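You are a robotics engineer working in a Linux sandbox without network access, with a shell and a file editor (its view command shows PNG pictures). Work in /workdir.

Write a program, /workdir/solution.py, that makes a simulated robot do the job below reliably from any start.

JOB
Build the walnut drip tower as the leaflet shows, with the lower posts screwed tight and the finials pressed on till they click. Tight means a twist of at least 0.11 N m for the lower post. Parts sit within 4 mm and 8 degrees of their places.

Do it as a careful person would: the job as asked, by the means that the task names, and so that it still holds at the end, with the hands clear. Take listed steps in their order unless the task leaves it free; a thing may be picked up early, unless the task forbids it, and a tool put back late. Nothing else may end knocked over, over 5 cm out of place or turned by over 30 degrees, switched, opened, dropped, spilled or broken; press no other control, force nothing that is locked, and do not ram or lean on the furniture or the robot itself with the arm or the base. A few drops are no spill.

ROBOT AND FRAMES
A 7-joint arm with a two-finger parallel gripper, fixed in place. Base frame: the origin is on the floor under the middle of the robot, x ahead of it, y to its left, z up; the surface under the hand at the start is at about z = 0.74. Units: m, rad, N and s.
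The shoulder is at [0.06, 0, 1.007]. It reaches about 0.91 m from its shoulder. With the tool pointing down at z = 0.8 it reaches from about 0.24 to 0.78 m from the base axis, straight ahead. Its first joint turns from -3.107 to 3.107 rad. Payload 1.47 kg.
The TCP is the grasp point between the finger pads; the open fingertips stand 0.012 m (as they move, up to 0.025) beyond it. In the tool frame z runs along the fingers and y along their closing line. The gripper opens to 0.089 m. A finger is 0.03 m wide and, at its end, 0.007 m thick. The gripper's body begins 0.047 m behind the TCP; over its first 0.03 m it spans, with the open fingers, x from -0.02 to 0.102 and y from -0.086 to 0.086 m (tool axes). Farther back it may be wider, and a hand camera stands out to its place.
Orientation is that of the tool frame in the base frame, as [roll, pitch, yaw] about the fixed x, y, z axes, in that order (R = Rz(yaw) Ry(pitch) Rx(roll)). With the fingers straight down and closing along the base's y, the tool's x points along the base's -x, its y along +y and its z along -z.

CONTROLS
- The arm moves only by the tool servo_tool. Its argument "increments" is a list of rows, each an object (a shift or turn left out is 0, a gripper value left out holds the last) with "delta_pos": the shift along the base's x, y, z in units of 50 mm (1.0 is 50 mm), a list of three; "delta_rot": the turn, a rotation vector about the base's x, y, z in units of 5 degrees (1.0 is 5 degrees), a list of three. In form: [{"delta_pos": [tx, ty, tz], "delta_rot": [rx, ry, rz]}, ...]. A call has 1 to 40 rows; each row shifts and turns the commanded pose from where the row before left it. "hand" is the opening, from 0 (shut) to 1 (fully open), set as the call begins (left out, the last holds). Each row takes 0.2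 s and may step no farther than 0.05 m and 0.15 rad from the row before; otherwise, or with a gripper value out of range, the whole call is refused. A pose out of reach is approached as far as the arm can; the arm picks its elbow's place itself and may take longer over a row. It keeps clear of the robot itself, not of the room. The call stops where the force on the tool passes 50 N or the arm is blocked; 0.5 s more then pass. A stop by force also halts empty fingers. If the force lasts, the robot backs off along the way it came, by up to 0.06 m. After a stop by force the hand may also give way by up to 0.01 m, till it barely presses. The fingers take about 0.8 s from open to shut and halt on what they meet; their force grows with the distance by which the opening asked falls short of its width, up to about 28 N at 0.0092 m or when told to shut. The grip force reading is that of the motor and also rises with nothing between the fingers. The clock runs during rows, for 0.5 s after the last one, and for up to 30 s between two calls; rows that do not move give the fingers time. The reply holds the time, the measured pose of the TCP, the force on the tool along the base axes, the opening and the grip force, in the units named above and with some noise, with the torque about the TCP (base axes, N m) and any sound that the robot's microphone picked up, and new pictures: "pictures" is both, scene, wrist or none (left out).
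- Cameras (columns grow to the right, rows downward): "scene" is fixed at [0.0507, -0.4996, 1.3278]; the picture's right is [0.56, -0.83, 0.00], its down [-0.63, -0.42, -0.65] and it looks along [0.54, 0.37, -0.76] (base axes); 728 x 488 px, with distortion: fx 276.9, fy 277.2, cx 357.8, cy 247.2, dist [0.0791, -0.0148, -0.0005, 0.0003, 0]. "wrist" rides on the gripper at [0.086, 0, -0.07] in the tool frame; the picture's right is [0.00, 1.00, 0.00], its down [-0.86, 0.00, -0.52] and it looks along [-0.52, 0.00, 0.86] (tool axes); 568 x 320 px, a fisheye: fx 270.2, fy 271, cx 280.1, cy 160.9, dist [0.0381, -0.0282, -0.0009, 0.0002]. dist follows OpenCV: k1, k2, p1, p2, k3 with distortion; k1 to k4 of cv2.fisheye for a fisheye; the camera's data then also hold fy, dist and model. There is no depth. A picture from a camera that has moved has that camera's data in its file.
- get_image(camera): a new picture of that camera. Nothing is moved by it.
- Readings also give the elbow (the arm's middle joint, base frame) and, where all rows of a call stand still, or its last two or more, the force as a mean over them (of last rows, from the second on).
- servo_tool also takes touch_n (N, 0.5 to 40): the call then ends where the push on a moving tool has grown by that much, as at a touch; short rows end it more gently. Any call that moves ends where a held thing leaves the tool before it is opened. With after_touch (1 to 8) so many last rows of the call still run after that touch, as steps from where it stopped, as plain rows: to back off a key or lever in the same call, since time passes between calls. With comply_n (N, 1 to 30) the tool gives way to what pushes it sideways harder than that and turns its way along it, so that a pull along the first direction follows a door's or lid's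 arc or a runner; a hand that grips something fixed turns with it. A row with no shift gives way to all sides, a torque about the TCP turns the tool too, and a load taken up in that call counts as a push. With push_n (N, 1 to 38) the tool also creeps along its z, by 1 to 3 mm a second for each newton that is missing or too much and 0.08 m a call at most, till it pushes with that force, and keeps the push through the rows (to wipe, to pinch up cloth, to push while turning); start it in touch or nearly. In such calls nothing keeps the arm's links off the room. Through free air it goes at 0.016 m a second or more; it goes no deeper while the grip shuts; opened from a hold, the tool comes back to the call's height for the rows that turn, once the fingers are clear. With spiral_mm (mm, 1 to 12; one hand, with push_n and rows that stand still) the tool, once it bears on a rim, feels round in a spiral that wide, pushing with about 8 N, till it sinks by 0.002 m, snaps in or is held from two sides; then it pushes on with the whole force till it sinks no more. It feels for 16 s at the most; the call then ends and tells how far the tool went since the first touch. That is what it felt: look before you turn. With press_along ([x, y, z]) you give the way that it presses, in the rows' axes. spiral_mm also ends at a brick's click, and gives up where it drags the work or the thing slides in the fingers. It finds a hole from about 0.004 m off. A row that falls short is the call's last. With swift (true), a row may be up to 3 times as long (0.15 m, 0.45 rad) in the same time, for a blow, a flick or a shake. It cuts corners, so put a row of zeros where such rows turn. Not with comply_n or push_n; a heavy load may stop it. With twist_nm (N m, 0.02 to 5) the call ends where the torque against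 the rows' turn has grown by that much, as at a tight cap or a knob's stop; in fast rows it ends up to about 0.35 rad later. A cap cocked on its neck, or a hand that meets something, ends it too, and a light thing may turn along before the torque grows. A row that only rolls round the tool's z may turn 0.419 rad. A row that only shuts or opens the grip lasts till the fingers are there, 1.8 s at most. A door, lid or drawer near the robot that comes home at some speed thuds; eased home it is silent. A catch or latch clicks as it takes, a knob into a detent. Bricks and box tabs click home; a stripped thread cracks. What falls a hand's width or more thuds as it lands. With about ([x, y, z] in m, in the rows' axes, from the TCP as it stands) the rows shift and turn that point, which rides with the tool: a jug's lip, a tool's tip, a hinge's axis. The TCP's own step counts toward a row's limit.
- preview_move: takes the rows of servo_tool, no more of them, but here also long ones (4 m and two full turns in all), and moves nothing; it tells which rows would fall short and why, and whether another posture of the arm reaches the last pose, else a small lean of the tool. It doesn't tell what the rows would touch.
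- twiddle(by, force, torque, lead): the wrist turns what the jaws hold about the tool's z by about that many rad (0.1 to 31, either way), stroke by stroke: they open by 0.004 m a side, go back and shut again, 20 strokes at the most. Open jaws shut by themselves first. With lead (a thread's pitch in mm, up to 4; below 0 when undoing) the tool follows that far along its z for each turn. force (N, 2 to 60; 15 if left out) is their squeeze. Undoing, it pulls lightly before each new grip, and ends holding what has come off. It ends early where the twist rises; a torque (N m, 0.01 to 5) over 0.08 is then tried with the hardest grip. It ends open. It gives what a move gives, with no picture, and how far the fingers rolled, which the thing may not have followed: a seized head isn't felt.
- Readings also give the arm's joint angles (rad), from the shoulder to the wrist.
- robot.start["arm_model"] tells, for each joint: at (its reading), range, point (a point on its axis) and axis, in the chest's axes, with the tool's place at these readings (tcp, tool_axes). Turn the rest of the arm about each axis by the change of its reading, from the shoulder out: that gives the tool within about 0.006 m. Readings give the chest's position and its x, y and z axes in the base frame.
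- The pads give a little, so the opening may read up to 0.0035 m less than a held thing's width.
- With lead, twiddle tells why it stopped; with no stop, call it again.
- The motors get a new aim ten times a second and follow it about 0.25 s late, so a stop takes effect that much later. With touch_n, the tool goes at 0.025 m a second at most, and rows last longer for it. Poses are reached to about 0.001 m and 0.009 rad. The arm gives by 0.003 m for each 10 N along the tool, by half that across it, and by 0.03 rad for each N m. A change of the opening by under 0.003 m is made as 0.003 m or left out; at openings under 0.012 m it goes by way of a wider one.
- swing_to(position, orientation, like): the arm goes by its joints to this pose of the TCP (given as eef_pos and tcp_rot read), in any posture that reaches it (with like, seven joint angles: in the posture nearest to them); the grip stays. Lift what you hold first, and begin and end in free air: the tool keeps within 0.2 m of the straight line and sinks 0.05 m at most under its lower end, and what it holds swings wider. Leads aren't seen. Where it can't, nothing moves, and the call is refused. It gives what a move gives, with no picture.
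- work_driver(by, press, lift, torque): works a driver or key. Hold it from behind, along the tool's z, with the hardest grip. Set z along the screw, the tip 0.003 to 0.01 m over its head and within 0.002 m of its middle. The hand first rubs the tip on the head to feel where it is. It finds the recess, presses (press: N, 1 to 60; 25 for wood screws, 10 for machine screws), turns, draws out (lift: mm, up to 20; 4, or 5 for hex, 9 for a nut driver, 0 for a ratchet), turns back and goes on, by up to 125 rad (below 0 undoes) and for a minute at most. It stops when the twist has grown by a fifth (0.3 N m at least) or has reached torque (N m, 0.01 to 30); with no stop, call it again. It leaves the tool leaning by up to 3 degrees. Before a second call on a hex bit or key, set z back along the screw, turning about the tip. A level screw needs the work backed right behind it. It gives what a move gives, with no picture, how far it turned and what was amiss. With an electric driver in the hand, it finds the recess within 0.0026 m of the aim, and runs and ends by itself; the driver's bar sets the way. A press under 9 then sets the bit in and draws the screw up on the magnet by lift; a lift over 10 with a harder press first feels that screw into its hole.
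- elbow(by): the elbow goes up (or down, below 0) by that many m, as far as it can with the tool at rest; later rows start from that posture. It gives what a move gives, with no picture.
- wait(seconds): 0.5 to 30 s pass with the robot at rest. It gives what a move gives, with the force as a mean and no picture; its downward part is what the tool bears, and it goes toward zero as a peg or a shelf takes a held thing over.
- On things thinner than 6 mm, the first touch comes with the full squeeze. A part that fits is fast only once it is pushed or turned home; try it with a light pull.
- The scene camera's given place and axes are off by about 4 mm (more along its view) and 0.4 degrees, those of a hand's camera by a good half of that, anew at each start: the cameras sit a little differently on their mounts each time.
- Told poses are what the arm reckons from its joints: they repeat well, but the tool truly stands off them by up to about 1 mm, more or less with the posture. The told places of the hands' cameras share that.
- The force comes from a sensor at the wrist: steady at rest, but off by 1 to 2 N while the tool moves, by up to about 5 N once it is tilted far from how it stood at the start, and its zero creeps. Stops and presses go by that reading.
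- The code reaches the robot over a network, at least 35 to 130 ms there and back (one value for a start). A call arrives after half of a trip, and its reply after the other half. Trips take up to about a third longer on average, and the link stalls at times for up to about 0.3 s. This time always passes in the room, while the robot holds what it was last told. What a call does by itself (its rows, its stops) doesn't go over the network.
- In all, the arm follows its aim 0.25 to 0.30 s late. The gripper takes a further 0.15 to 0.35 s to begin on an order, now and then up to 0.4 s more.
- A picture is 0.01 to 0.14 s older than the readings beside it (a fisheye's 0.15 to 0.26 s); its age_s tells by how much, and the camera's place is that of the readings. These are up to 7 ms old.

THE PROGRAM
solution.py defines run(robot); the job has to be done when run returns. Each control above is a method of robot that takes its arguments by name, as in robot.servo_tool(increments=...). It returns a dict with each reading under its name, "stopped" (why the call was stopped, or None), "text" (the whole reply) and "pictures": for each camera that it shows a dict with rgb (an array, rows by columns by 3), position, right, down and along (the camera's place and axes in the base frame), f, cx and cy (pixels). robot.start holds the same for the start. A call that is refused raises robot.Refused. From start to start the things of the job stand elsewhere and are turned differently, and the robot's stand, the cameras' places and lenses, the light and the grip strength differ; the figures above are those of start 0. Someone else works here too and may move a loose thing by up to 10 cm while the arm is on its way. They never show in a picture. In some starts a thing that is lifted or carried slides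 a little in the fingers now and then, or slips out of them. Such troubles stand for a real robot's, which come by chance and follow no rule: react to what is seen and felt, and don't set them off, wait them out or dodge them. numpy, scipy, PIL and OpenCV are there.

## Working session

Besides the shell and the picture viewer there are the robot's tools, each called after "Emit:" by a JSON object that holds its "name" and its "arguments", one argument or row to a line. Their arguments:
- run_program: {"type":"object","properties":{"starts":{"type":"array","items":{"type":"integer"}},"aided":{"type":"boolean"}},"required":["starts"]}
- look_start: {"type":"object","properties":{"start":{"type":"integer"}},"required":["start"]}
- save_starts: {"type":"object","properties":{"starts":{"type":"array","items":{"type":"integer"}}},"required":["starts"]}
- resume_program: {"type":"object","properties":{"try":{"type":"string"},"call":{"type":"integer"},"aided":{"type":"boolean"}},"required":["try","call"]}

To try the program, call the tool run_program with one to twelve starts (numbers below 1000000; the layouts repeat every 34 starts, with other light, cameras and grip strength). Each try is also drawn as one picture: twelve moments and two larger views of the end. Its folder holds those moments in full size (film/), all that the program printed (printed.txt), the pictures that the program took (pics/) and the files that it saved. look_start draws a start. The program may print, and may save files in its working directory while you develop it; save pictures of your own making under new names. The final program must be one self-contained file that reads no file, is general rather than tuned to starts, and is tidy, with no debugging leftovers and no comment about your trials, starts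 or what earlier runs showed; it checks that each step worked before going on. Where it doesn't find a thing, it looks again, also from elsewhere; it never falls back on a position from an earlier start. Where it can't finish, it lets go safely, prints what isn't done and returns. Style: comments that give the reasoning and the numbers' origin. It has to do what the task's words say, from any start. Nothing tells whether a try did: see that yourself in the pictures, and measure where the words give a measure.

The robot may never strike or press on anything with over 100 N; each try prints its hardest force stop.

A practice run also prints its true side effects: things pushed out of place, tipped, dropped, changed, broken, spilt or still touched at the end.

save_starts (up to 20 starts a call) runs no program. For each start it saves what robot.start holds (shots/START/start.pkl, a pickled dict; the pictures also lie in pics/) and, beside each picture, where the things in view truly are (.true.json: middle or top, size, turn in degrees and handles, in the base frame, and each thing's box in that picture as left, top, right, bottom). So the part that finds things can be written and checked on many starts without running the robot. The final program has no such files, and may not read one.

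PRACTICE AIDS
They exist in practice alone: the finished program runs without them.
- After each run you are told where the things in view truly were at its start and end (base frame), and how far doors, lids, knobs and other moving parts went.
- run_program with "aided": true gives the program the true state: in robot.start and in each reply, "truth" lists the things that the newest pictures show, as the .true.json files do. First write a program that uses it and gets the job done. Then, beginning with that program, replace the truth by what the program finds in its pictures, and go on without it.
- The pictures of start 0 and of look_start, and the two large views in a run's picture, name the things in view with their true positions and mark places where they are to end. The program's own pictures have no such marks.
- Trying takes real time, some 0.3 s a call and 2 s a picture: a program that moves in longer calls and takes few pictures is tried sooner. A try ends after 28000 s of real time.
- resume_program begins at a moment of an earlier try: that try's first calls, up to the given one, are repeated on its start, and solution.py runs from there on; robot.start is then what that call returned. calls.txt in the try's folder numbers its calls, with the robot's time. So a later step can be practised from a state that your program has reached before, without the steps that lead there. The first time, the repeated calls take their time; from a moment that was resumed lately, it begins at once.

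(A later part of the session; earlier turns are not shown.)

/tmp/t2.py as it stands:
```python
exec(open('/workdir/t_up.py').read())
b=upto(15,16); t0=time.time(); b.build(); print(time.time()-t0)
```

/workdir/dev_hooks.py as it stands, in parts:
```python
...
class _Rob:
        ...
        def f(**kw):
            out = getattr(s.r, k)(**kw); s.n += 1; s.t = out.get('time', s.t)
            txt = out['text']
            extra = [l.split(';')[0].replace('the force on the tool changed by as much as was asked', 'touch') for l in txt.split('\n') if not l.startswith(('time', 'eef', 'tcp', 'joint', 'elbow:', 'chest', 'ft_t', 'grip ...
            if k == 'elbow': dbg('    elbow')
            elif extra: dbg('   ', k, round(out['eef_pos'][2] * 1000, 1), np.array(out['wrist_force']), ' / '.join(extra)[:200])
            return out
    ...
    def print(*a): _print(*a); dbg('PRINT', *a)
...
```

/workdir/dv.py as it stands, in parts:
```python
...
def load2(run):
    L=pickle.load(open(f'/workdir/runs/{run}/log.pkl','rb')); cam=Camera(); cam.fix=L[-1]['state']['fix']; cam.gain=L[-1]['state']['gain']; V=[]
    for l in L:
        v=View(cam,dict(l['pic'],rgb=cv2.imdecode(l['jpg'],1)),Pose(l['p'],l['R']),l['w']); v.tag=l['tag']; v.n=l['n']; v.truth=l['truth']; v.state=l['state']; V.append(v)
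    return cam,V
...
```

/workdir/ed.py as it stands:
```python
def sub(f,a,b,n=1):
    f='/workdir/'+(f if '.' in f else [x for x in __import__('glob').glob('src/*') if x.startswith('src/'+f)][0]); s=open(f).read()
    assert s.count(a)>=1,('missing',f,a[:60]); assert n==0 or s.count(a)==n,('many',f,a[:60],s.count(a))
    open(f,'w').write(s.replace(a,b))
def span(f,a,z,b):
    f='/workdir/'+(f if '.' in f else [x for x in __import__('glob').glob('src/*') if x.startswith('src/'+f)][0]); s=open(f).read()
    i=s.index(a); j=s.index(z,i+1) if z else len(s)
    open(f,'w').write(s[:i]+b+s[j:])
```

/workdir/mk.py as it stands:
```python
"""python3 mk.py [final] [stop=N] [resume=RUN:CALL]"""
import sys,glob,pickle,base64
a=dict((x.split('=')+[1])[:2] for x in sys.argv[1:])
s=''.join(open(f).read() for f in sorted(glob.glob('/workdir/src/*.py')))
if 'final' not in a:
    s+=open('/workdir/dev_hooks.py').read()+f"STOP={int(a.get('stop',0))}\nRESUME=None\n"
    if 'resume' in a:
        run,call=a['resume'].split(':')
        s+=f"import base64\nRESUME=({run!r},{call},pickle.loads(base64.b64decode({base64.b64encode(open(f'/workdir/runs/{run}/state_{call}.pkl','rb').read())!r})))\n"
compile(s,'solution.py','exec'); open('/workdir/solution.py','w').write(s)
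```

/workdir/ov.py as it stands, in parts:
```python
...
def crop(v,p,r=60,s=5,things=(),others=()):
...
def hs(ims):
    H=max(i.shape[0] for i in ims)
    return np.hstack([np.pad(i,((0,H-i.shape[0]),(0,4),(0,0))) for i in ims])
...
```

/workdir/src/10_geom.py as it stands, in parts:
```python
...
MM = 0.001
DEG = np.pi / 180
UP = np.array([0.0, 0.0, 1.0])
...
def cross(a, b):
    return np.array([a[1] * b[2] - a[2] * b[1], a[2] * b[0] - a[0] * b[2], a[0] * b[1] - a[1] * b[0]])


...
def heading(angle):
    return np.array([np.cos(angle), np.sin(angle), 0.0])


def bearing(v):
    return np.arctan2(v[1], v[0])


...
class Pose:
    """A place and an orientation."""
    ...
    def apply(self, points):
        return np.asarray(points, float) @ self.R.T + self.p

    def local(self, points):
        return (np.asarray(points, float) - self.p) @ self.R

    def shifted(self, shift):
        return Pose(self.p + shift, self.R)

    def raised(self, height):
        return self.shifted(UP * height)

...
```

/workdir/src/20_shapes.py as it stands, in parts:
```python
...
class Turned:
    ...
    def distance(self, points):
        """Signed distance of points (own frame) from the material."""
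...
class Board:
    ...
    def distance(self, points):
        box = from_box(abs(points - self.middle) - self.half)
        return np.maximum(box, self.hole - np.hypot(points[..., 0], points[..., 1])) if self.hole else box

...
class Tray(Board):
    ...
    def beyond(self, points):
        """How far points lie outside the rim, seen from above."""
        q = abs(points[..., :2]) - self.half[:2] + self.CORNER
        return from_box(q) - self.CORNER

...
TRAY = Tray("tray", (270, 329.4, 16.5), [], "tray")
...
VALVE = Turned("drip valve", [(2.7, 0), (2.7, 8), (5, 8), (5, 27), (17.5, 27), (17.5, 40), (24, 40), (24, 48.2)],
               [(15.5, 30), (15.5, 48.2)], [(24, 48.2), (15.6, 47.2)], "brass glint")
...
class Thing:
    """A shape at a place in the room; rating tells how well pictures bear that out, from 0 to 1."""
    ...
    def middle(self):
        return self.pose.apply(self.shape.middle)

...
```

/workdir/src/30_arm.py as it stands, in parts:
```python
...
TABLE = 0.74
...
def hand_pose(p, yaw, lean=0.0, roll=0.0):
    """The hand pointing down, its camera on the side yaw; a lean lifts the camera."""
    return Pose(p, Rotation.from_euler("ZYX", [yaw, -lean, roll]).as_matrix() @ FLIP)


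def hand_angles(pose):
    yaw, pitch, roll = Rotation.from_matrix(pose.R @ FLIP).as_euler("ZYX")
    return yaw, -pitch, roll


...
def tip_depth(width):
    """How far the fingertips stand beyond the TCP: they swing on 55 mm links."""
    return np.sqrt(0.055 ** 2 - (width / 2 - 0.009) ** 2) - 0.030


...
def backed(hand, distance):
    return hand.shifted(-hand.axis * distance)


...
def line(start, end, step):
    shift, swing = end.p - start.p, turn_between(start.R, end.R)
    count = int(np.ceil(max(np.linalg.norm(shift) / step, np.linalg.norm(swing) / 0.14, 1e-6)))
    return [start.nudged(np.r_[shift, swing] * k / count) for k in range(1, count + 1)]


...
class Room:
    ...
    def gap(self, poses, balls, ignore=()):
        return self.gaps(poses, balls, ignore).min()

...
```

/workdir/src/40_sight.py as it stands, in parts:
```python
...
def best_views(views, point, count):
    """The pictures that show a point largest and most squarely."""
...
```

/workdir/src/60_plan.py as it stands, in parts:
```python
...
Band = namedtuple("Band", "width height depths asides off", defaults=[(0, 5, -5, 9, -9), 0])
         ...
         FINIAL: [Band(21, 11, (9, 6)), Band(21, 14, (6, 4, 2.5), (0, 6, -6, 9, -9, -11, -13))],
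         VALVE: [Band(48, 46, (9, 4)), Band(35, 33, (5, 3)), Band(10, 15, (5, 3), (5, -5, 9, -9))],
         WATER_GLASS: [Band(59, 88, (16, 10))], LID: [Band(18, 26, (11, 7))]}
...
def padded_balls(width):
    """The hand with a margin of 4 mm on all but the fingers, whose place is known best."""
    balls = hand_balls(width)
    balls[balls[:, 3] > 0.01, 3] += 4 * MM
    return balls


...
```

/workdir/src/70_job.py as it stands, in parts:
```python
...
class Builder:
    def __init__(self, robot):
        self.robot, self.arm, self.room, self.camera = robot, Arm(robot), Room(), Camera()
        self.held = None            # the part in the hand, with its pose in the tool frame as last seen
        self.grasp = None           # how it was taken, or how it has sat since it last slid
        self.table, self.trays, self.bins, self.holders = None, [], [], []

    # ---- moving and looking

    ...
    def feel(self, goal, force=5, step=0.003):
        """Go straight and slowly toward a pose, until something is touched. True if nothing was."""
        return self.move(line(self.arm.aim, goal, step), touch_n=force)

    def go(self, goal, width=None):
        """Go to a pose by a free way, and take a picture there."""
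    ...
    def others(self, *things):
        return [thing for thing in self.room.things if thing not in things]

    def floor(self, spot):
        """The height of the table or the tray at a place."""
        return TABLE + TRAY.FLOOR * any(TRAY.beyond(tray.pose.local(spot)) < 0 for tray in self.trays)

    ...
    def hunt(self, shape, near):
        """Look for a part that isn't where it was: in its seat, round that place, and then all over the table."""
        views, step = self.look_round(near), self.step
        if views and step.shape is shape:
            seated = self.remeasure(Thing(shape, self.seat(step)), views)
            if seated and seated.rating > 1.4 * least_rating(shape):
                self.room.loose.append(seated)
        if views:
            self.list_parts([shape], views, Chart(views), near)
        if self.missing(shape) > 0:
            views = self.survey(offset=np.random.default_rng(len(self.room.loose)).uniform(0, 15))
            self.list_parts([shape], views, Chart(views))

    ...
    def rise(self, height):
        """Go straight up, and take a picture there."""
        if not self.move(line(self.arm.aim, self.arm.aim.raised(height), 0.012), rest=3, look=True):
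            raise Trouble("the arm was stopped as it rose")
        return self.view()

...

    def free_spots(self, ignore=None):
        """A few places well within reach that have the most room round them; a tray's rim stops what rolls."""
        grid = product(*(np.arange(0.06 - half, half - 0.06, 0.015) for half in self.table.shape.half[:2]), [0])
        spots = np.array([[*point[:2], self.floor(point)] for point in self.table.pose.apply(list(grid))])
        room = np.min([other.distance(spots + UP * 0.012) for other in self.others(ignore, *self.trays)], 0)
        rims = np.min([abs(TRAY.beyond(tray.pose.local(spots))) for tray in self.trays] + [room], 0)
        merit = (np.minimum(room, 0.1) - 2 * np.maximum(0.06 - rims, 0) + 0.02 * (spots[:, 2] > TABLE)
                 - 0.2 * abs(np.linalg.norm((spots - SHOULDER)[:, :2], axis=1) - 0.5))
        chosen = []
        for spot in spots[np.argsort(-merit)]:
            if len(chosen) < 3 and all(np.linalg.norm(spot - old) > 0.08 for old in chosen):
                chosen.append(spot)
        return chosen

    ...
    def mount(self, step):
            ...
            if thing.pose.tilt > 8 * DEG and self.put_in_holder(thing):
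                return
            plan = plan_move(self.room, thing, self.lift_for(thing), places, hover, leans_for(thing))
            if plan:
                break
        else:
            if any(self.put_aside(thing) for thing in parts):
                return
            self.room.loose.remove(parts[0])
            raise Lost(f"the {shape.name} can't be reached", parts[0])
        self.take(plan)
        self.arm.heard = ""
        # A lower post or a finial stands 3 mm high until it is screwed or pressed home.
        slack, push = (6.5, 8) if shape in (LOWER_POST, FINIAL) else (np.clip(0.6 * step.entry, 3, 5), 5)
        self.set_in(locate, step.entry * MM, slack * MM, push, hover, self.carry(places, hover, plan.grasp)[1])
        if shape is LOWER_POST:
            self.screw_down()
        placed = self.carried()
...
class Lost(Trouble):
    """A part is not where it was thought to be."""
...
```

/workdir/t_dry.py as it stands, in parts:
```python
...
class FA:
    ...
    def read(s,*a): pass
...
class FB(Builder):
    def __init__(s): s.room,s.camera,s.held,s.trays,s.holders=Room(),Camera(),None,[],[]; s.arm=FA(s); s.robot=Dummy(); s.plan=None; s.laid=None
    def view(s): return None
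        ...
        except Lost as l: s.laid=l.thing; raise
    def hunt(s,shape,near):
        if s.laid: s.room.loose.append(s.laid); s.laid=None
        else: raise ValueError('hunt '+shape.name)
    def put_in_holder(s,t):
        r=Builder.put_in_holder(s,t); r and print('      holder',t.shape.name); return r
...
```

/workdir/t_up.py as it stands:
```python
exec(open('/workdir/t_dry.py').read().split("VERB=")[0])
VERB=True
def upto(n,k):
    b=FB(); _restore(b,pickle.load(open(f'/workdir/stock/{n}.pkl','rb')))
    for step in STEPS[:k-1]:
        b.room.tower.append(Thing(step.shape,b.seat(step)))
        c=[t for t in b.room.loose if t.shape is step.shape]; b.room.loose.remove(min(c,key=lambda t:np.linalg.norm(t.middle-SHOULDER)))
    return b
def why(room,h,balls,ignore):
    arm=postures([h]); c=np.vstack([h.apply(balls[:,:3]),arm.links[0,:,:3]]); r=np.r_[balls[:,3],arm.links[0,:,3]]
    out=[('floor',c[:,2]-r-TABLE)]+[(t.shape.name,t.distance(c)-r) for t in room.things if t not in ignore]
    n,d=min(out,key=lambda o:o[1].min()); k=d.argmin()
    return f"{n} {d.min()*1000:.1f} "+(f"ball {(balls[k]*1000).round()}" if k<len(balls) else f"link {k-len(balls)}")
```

```bash
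cd /workdir; tail -n +25 /tmp/o1; tail -n +28 /tmp/o2; pkill -f t_dry; cat > /tmp/e.py <<'E'
from ed import *
sub('60',', Band(10, 15, (5, 3), (5, -5, 9, -9))]',']')
span('70','    def free_spots(','        merit = (np.minimum','''    def clearance(self, spots, ignore):
        """How far spots are from the nearest thing, and from the nearest thing or rim of a tray."""
        low = spots * [1, 1, 0] + UP * (TABLE + 0.015)
        room = np.min([other.distance(low) for other in self.others(ignore, *self.trays)], 0)
        return room, np.min([abs(TRAY.beyond(tray.pose.local(low))) for tray in self.trays] + [room], 0)

    def free_spots(self, ignore=None):
        """A few places well within reach that have the most room round them; a tray's rim stops what rolls."""
        grid = product(*(np.arange(0.06 - half, half - 0.06, 0.015) for half in self.table.shape.half[:2]), [0])
        spots = np.array([[*point[:2], self.floor(point)] for point in self.table.pose.apply(list(grid))])
        room, rims = self.clearance(spots, ignore)
''')
sub('70','''    def put_in_holder(''','''    def nudge(self, thing):
        """With the shut fingertips, push a part that is hemmed in 3 cm toward open room, if that can be done."""
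        def room_after(shift):
            return self.clearance(skin + shift, thing)[1].min()

        skin, balls = thing.pose.apply(thing.shape.skin), padded_balls(0)
        ways = [way for way in map(heading, np.arange(0, 6.2, 15 * DEG))
                if min(room_after(way * 0.01), room_after(way * 0.02)) > room_after(0) - MM < room_after(way * 0.03) - 5 * MM]
        ways.sort(key=lambda way: -room_after(way * 0.03))
        for way, aside, lean, spin in product(ways, (0, 0.012, -0.012), (0, 0.25, 0.5), (90, -90, 0, 180)):
            tip = Pose([*thing.middle[:2], self.floor(thing.middle) + 0.003 + 0.015 * np.sin(lean)]).shifted(cross(way, UP) * aside)
            hand = backed(hand_pose(tip.p, bearing(way) + spin * DEG, lean), tip_depth(0))
            while (thing.distance(hand.apply(balls[:, :3])) - balls[:, 3]).min() < 2 * MM:
                hand = hand.shifted(-way * 2 * MM)
            end = hand.shifted(way * 0.032)
            if (self.room.gap(line(hand.raised(0.06), hand, 0.004), balls) > MM
                    and self.room.gap(line(hand, end, 0.004) + line(end, end.raised(0.06), 0.01), balls, [thing]) > MM):
                self.go(hand.raised(0.06), 0.0)
                if self.feel(hand):
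                    self.feel(end)
                self.rise(0.06)
                return

    def put_in_holder(''')
sub('70','''            self.room.loose.remove(parts[0])
            raise Lost(f"the {shape.name} can't be reached", parts[0])''','''            self.nudge(parts[0])
            self.room.loose.remove(parts[0])
            raise Lost(f"the {shape.name} can't be grasped where it is", parts[0])''')
sub('t_dry.py','''    def hunt(s,''','''    def nudge(s,t):
        p=s.arm.pose; n=s.arm.rows; a=[]; f=s.feel; s.feel=lambda g,*x:(a.append(g),f(g))[1]
        Builder.nudge(s,t); del s.feel
        print('      nudge',t.shape.name,a and ((a[1].p-a[0].p)*1000,(a[0].p-t.middle)*1000,np.array(hand_angles(a[0]))/DEG))
        if a: s.laid=Thing(t.shape,t.pose.shifted((a[1].p-a[0].p)*.8))
    def hunt(s,''')
E
python3 /tmp/e.py; python3 /tmp/t2.py; cat > /tmp/t3.py <<'E'
import faulthandler; faulthandler.dump_traceback_later(60,repeat=True)
exec(open('/workdir/t_dry.py').read())
E
(timeout 130 python3 /tmp/t3.py -v 5 >/tmp/o1 2>&1 &); timeout 130 python3 /tmp/t3.py -v 13 > /tmp/o2 2>&1; cat /tmp/o1 /tmp/o2 | cut -c1-150
```

```text
== start 5 base r 0.381
   4 carafe cover pick [-7. 37. -1.] cost 2.38 5.41 r 0.395 spare [331.] gap 1.0 pinch [-13.   -0.   21.1]
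   done 88 s rows 1288
== start 6 base r 0.565
== start 13 base r 0.612
      nudge drip valve []
Step 16: the drip valve can't be grasped where it is.
== start 5 base r 0.381
Timeout (0:01:00)!
Thread 0x00007f91744ad780 (most recent call first):
  File "/workdir/src/30_arm.py", line 160 in gaps
  File "/workdir/src/30_arm.py", line 174 in toll
  File "/workdir/src/30_arm.py", line 180 in route
  File "/workdir/src/70_job.py", line 88 in go
  File "/workdir/src/70_job.py", line 339 in carry
  File "/workdir/src/70_job.py", line 603 in mount
  File "/workdir/src/70_job.py", line 647 in build
  File "<string>", line 53 in <module>
  File "/tmp/t3.py", line 2 in <module>
   1 lower post pick [45.  0. -0.] cost 0.0 0.03 r 0.587 spare [127.] gap 9.4 pinch [ 0.  -0.  46.2]
   2 lower post pick [30.  0.  0.] cost 0.0 0.01 r 0.557 spare [156.] gap 26.0 pinch [-0.   0.  46.2]
   3 carafe pick [38. -0.  0.] cost 0.0 0.01 r 0.494 spare [221.] gap 50.0 pinch [-0.  -0.  53.4]
   4 carafe cover pick [-7. 37. -1.] cost 2.38 5.47 r 0.395 spare [331.] gap 1.0 pinch [-13.   -0.   21.1]
   5 shelf pick [-90.  -0.   1.] cost 0.0 0.55 r 0.583 spare [147.] gap 1.3 pinch [ 0.  -0.  14.2]
   6 seat ring pick [-45.   0.   0.] cost 0.0 0.01 r 0.462 spare [262.] gap 9.5 pinch [-0.  19.1 27. ]
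   7 brew glass pick [30.  0.  0.] cost 0.0 0.03 r 0.294 spare [418.] gap 44.6 pinch [ 0.   0.  44.4]
   8 stone filter pick [38.  1. -0.] cost 0.3 1.75 r 0.394 spare [329.] gap 14.9 pinch [ 0.  -0.  41.7]
   9 shower dish pick [ 7. -8. -0.] cost 0.62 0.63 r 0.215 spare [474.] gap 4.1 pinch [ 1.   0.  20.9]
   10 upper post pick [23.  0. -0.] cost 0.0 0.01 r 0.513 spare [197.] gap 4.2 pinch [ 0.   0.  56.7]
   11 upper post pick [15.  0.  0.] cost 0.0 0.02 r 0.496 spare [214.] gap 50.0 pinch [ 0.   0.  56.7]
   12 shelf pick [-90.  -0.  -0.] cost 0.0 0.18 r 0.517 spare [207.] gap 5.7 pinch [ 0.   0.  14.2]
   13 finial pick [-45.  17.   0.] cost 0.94 1.38 r 0.747 spare [45.] gap 2.2 pinch [-0. -0. 19.]
   14 finial pick [-90.  -0.   0.] cost 0.86 1.38 r 0.632 spare [92.] gap 5.3 pinch [-9.  0. 19.]
   15 seat ring pick [-52.   0.   0.] cost 0.0 0.02 r 0.437 spare [288.] gap 12.0 pinch [ 0.  19.1 27. ]
   16 drip valve pick [-60.   0.   0.] cost 0.3 0.33 r 0.543 spare [180.] gap 1.2 pinch [-0.   0.  40.8]
   17 water glass pick [45.  1. -0.] cost 0.0 0.02 r 0.344 spare [374.] gap 50.0 pinch [ 0.  0. 45.]
   18 lid pick [-52.  -1.   0.] cost 0.0 0.04 r 0.361 spare [359.] gap 11.1 pinch [ 0.  -0.  26.4]
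   done 72 s rows 1287
== start 13 base r 0.612
Timeout (0:01:00)!
Thread 0x00007fe0214f8780 (most recent call first):
  File "/workdir/src/30_arm.py", line 59 in dot
  File "/workdir/src/30_arm.py", line 68 in postures
  File "/workdir/src/30_arm.py", line 152 in gaps
  File "/workdir/src/30_arm.py", line 174 in toll
  File "/workdir/src/30_arm.py", line 182 in route
  File "/workdir/src/60_plan.py", line 100 in plan_move
  File "/workdir/src/70_job.py", line 590 in mount
  File "/workdir/src/70_job.py", line 647 in build
  File "<string>", line 53 in <module>
  File "/tmp/t3.py", line 2 in <module>
   1 drip valve pick [60. 61.  0.] cost 6.66 7.06 r 0.702 spare [37.] gap 10.0 pinch [-1.3  0.  16.9]
      set down
Step 1: the drip valve was laid down to be taken anew.
   1 lower post pick [97.  8.  0.] cost 0.32 0.41 r 0.712 spare [34.] gap 9.5 pinch [-5.7 -0.  45.8]
   1 lower post pick [30. -0.  0.] cost 0.0 0.01 r 0.558 spare [152.] gap 50.0 pinch [ 0.   0.  46.2]
   2 lower post pick [68.  0.  0.] cost 0.0 0.02 r 0.691 spare [24.] gap 26.4 pinch [ 0.  -0.  46.2]
   3 carafe pick [68. -0.  0.] cost 0.0 0.02 r 0.616 spare [101.] gap 37.1 pinch [-0.   0.  53.4]
   4 carafe cover pick [82. -1. -0.] cost 0.3 0.43 r 0.539 spare [182.] gap 1.8 pinch [-0.   0.  22.5]
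   5 shelf pick [-45.  16.   0.] cost 1.61 2.5 r 0.741 spare [14.] gap 1.2 pinch [23.   0.  26.4]
   6 seat ring pick [ 7. -0. -0.] cost 0.0 0.03 r 0.626 spare [98.] gap 9.2 pinch [ 0.  19.1 27. ]
   7 brew glass pick [53. -0.  1.] cost 0.0 0.04 r 0.387 spare [327.] gap 50.0 pinch [-0.   0.  44.4]
   8 stone filter pick [68. -0. -0.] cost 0.3 1.75 r 0.509 spare [211.] gap 47.3 pinch [-0.  -0.  41.7]
   9 shower dish pick [37. -1. -1.] cost 0.3 0.35 r 0.377 spare [342.] gap 6.9 pinch [-0.  -0.  20.9]
   10 upper post pick [60.  0. -0.] cost 0.0 0.02 r 0.662 spare [51.] gap 2.9 pinch [-0.  -0.  56.7]
   11 upper post pick [52.  8.  0.] cost 0.32 0.33 r 0.651 spare [97.] gap 49.2 pinch [-7.2 -0.  56.2]
   12 shelf pick [-45.   0.  -0.] cost 0.0 0.22 r 0.686 spare [37.] gap 4.9 pinch [ 0.  -0.  14.2]
   13 finial pick [15. 38.  0.] cost 3.12 3.98 r 0.852 spare [4.] gap 3.0 pinch [-1.8  0.  24.8]
   14 finial pick [-0. 17.  0.] cost 0.94 1.54 r 0.774 spare [18.] gap 1.1 pinch [-0. -0. 19.]
      OUT OF REACH move rise 0.0008512504522264486
   15 seat ring pick [-7.  0. -0.] cost 0.0 0.07 r 0.589 spare [136.] gap 1.6 pinch [ 0.  19.1 27. ]
   16 drip valve pick [14. 27. 24.] cost 2.3 5.78 r 0.44 spare [322.] gap 2.7 pinch [16.8 -0.  33. ]
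      holder drip valve
   16 drip valve pick [-0. -0.  0.] cost 0.3 0.3 r 0.676 spare [46.] gap 1.6 pinch [ 0.   0.  40.8]
   17 water glass pick [82.  8.  1.] cost 0.32 0.39 r 0.479 spare [273.] gap 50.0 pinch [-5.6  0.  44.6]
   18 lid pick [ 8.  7. -0.] cost 0.32 0.47 r 0.547 spare [207.] gap 14.7 pinch [-1.7  0.  26.2]
   done 105 s rows 1480Traceback (most recent call last):
  File "/tmp/t2.py", line 2, in <module>
    b=upto(15,16); t0=time.time(); b.build(); print(time.time()-t0)
                                   ~~~~~~~^^
  File "/workdir/src/70_job.py", line 645, in build
    self.hunt(thing.shape, thing.middle)
    ~~~~~~~~~^^^^^^^^^^^^^^^^^^^^^^^^^^^
  File "<string>", line 46, in hunt
ValueError: hunt drip valve
```

```bash
cd /workdir; cat > /tmp/t.py <<'E'
exec(open('/workdir/t_up.py').read())
self=b=upto(15,16); thing=[t for t in b.room.loose if t.shape is VALVE][0]
skin, balls = thing.pose.apply(thing.shape.skin), padded_balls(0)
ra=lambda s: b.clearance(skin+s,thing)[1].min()*1000
print(ra(0))
for a in range(0,360,15):
    way=heading(a*DEG); print(a,[round(ra(way*d)) for d in (.01,.02,.03)])
print([(t.shape.name,(t.middle*1000).round()) for t in b.room.things if np.linalg.norm(t.middle-thing.middle)<.14])
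for t in b.trays: print(t.pose.local(thing.middle)*1000, t.pose.yaw/DEG)
E
python3 /tmp/t.py; cat > /tmp/t4.py <<'E'
exec(open('/workdir/ov.py').read())
cam,V=load2('016_start15'); p=np.array([.752,-.028,.76])
cv2.imwrite('v/a.png',hs([crop(v,p,55,6) for v in best_views(V[:11],p,3)]))
E
python3 /tmp/t4.py
```

```text
4.75
0 [3, 1, 0]
15 [5, 0, 1]
30 [8, 5, 3]
45 [10, 10, 10]
60 [13, 16, 18]
75 [12, 20, 25]
90 [11, 18, 26]
105 [8, 14, 21]
120 [6, 10, 15]
135 [3, 6, 7]
150 [1, 1, 0]
165 [-2, -2, -1]
180 [-1, -2, -2]
195 [-1, -2, -2]
210 [-2, -1, -2]
225 [-2, -2, -1]
240 [-1, -1, -2]
255 [-2, -1, -2]
270 [0, -2, -2]
285 [2, 0, 0]
300 [1, 0, 0]
315 [0, 0, 0]
330 [1, 0, 0]
345 [2, 0, 0]
[('tray', array([689.,  54., 748.])), ('holder', array([702., -41., 766.])), ('ribs', array([698.,  98., 750.])), ('drip valve', array([753., -29., 760.]))]
[688.4   -1.8   20.25] -44.515930194209055
[103.25 -13.09  20.25] -45.04782956741634
```

View /workdir/v/a.png

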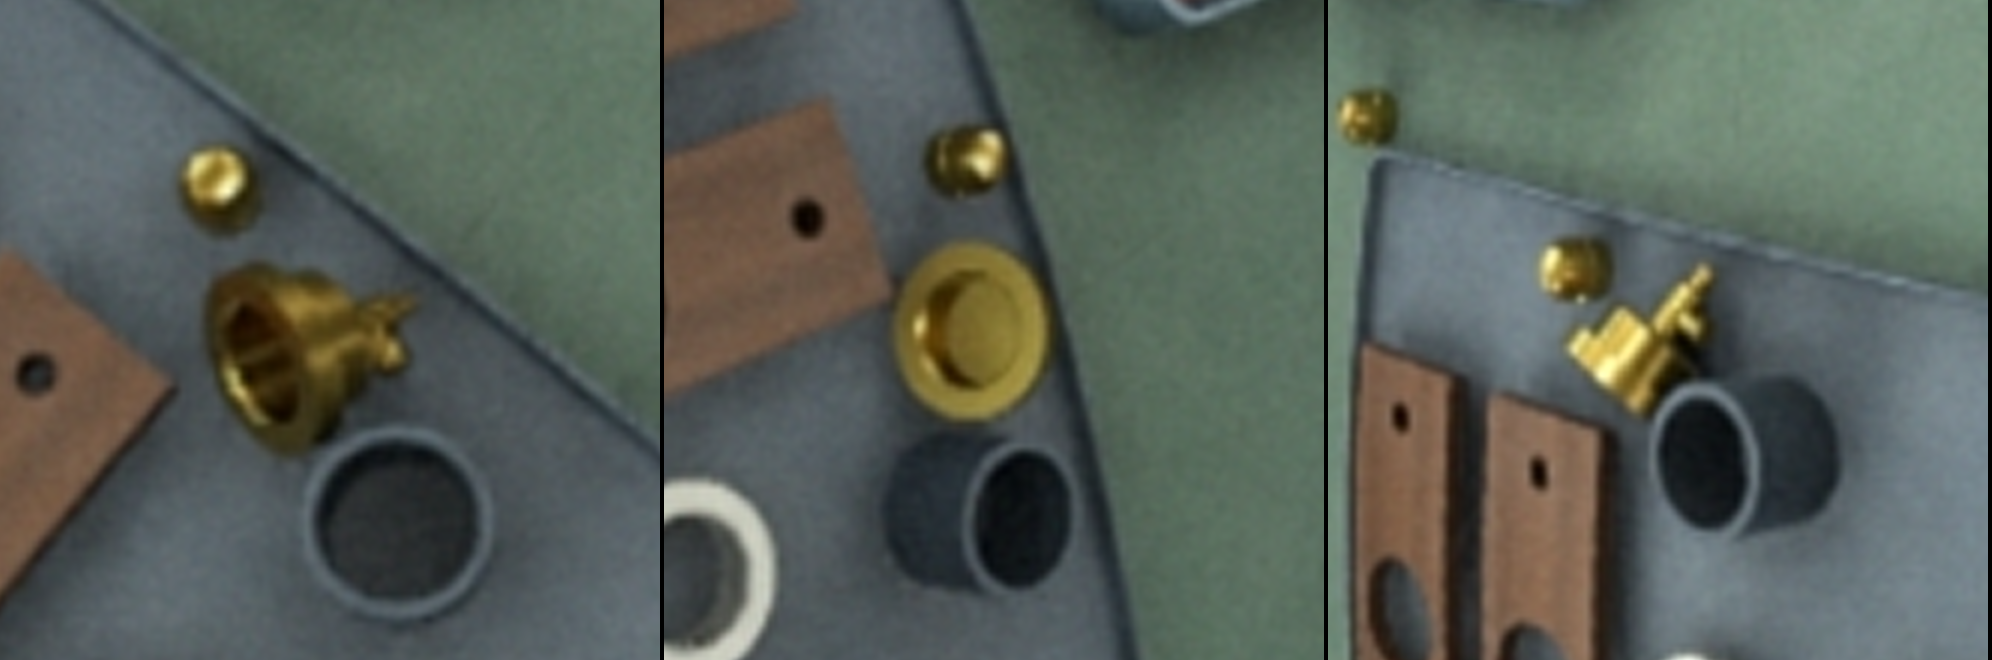

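```bash
cd /workdir; cat > /tmp/e.py <<'E'
from ed import *
span('70','        ways.sort(key=lambda way: -room_after','            while (thing.distance(hand','''        # A little chance in the choice keeps a push that has failed from being tried over and over.
        ways.sort(key=lambda way: self.random.uniform(0, 0.008) - room_after(way * 0.03))
        heights = [height for height in (0.003, 0.013) if self.floor(thing.middle) + height + 4 * MM < skin[:, 2].max()]
        for way, aside, height, lean, spin in product(ways, (0, 0.008, -0.008, 0.016, -0.016), heights,
                                                      (0, 0.25, 0.5), (90, -90, 0, 180)):
            tip = np.r_[thing.middle[:2], self.floor(thing.middle) + height + 0.015 * np.sin(lean)] + cross(way, UP) * aside
            hand = backed(hand_pose(tip, bearing(way) + spin * DEG, lean), tip_depth(0))
''')
sub('70','''        self.table, self.trays, self.bins, self.holders = None, [], [], []
''','''        self.table, self.trays, self.bins, self.holders = None, [], [], []
        self.random = np.random.default_rng(0)
''')
sub('70','offset=np.random.default_rng(len(self.room.loose)).uniform(0, 15)','offset=self.random.uniform(0, 15)')
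sub('t_dry.py','s.plan=None; s.laid=None','s.plan=None; s.laid=None; s.random=np.random.default_rng(0)')
E
python3 /tmp/e.py; python3 /tmp/t2.py; python3 t_dry.py 6 7 8 > /tmp/o1 & python3 t_dry.py 14 0 18; wait; cat /tmp/o1
```

```text
      nudge drip valve (array([ 0., 32.,  0.]), array([  0.  , -30.  ,  23.01]), array([90., -0.,  0.]))
Step 16: the drip valve can't be grasped where it is.
   16 drip valve pick [116. -41.   0.] cost 1.66 2.13 r 0.682 spare [81.] gap 4.8 pinch [ 1.5  0.  39.5]
      holder drip valve
   16 drip valve pick [-0. -0.  0.] cost 0.3 0.31 r 0.643 spare [80.] gap 2.7 pinch [-0.  -0.  40.8]
   17 water glass pick [83.  1. -0.] cost 0.0 0.03 r 0.428 spare [291.] gap 50.0 pinch [ 0. -0. 45.]
   18 lid pick [30. -2. -0.] cost 0.0 0.08 r 0.534 spare [183.] gap 14.5 pinch [-0.  -0.  26.4]
28.809835195541382
== start 14 base r 0.534
   13 finial pick [15. 33.  0.] cost 2.28 2.51 r 0.814 spare [28.] gap 1.0 pinch [-1.6 -0.  21.5]
   16 drip valve pick [-41.   7.   0.] cost 3.66 4.68 r 0.713 spare [36.] gap 19.6 pinch [-29.6  -0.   26.4]
      holder drip valve
   done 73 s rows 1325
== start 0 base r 0.413
   13 finial pick [-45.  32.  -0.] cost 2.28 2.52 r 0.818 spare [23.] gap 1.1 pinch [-1.6 -0.  21.5]
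   16 drip valve pick [25. 52.  0.] cost 1.26 1.8 r 0.661 spare [16.] gap 1.5 pinch [-5.2 -0.  40.5]
      holder drip valve
   done 76 s rows 1330
== start 18 base r 0.511
      holder brew glass
   13 finial pick [15. 39.  0.] cost 3.42 4.25 r 0.838 spare [15.] gap 1.8 pinch [-1.8 -0.  24.8]
   14 finial pick [-30.  25.   0.] cost 1.96 2.16 r 0.784 spare [24.] gap 1.2 pinch [-1.2  0.  21.7]
   done 113 s rows 1389
== start 6 base r 0.565
   13 finial pick [45. 32. -0.] cost 3.12 3.45 r 0.8 spare [20.] gap 7.6 pinch [-12.6  -0.   21.5]
   done 69 s rows 1234
== start 7 base r 0.496
   13 finial pick [90. -8. -0.] cost 1.88 2.78 r 0.725 spare [25.] gap 1.7 pinch [ 9.4  0.  22. ]
   14 finial pick [ 0.  8. -0.] cost 1.18 2.08 r 0.724 spare [29.] gap 3.5 pinch [-9.  0. 19.]
   done 78 s rows 1265
== start 8 base r 0.384
   14 finial pick [90. -0.  0.] cost 0.86 2.08 r 0.695 spare [30.] gap 1.1 pinch [-9. -0. 19.]
   done 65 s rows 1257
```

```bash
cd /workdir; python3 mk.py
```

```text
(no output)
```

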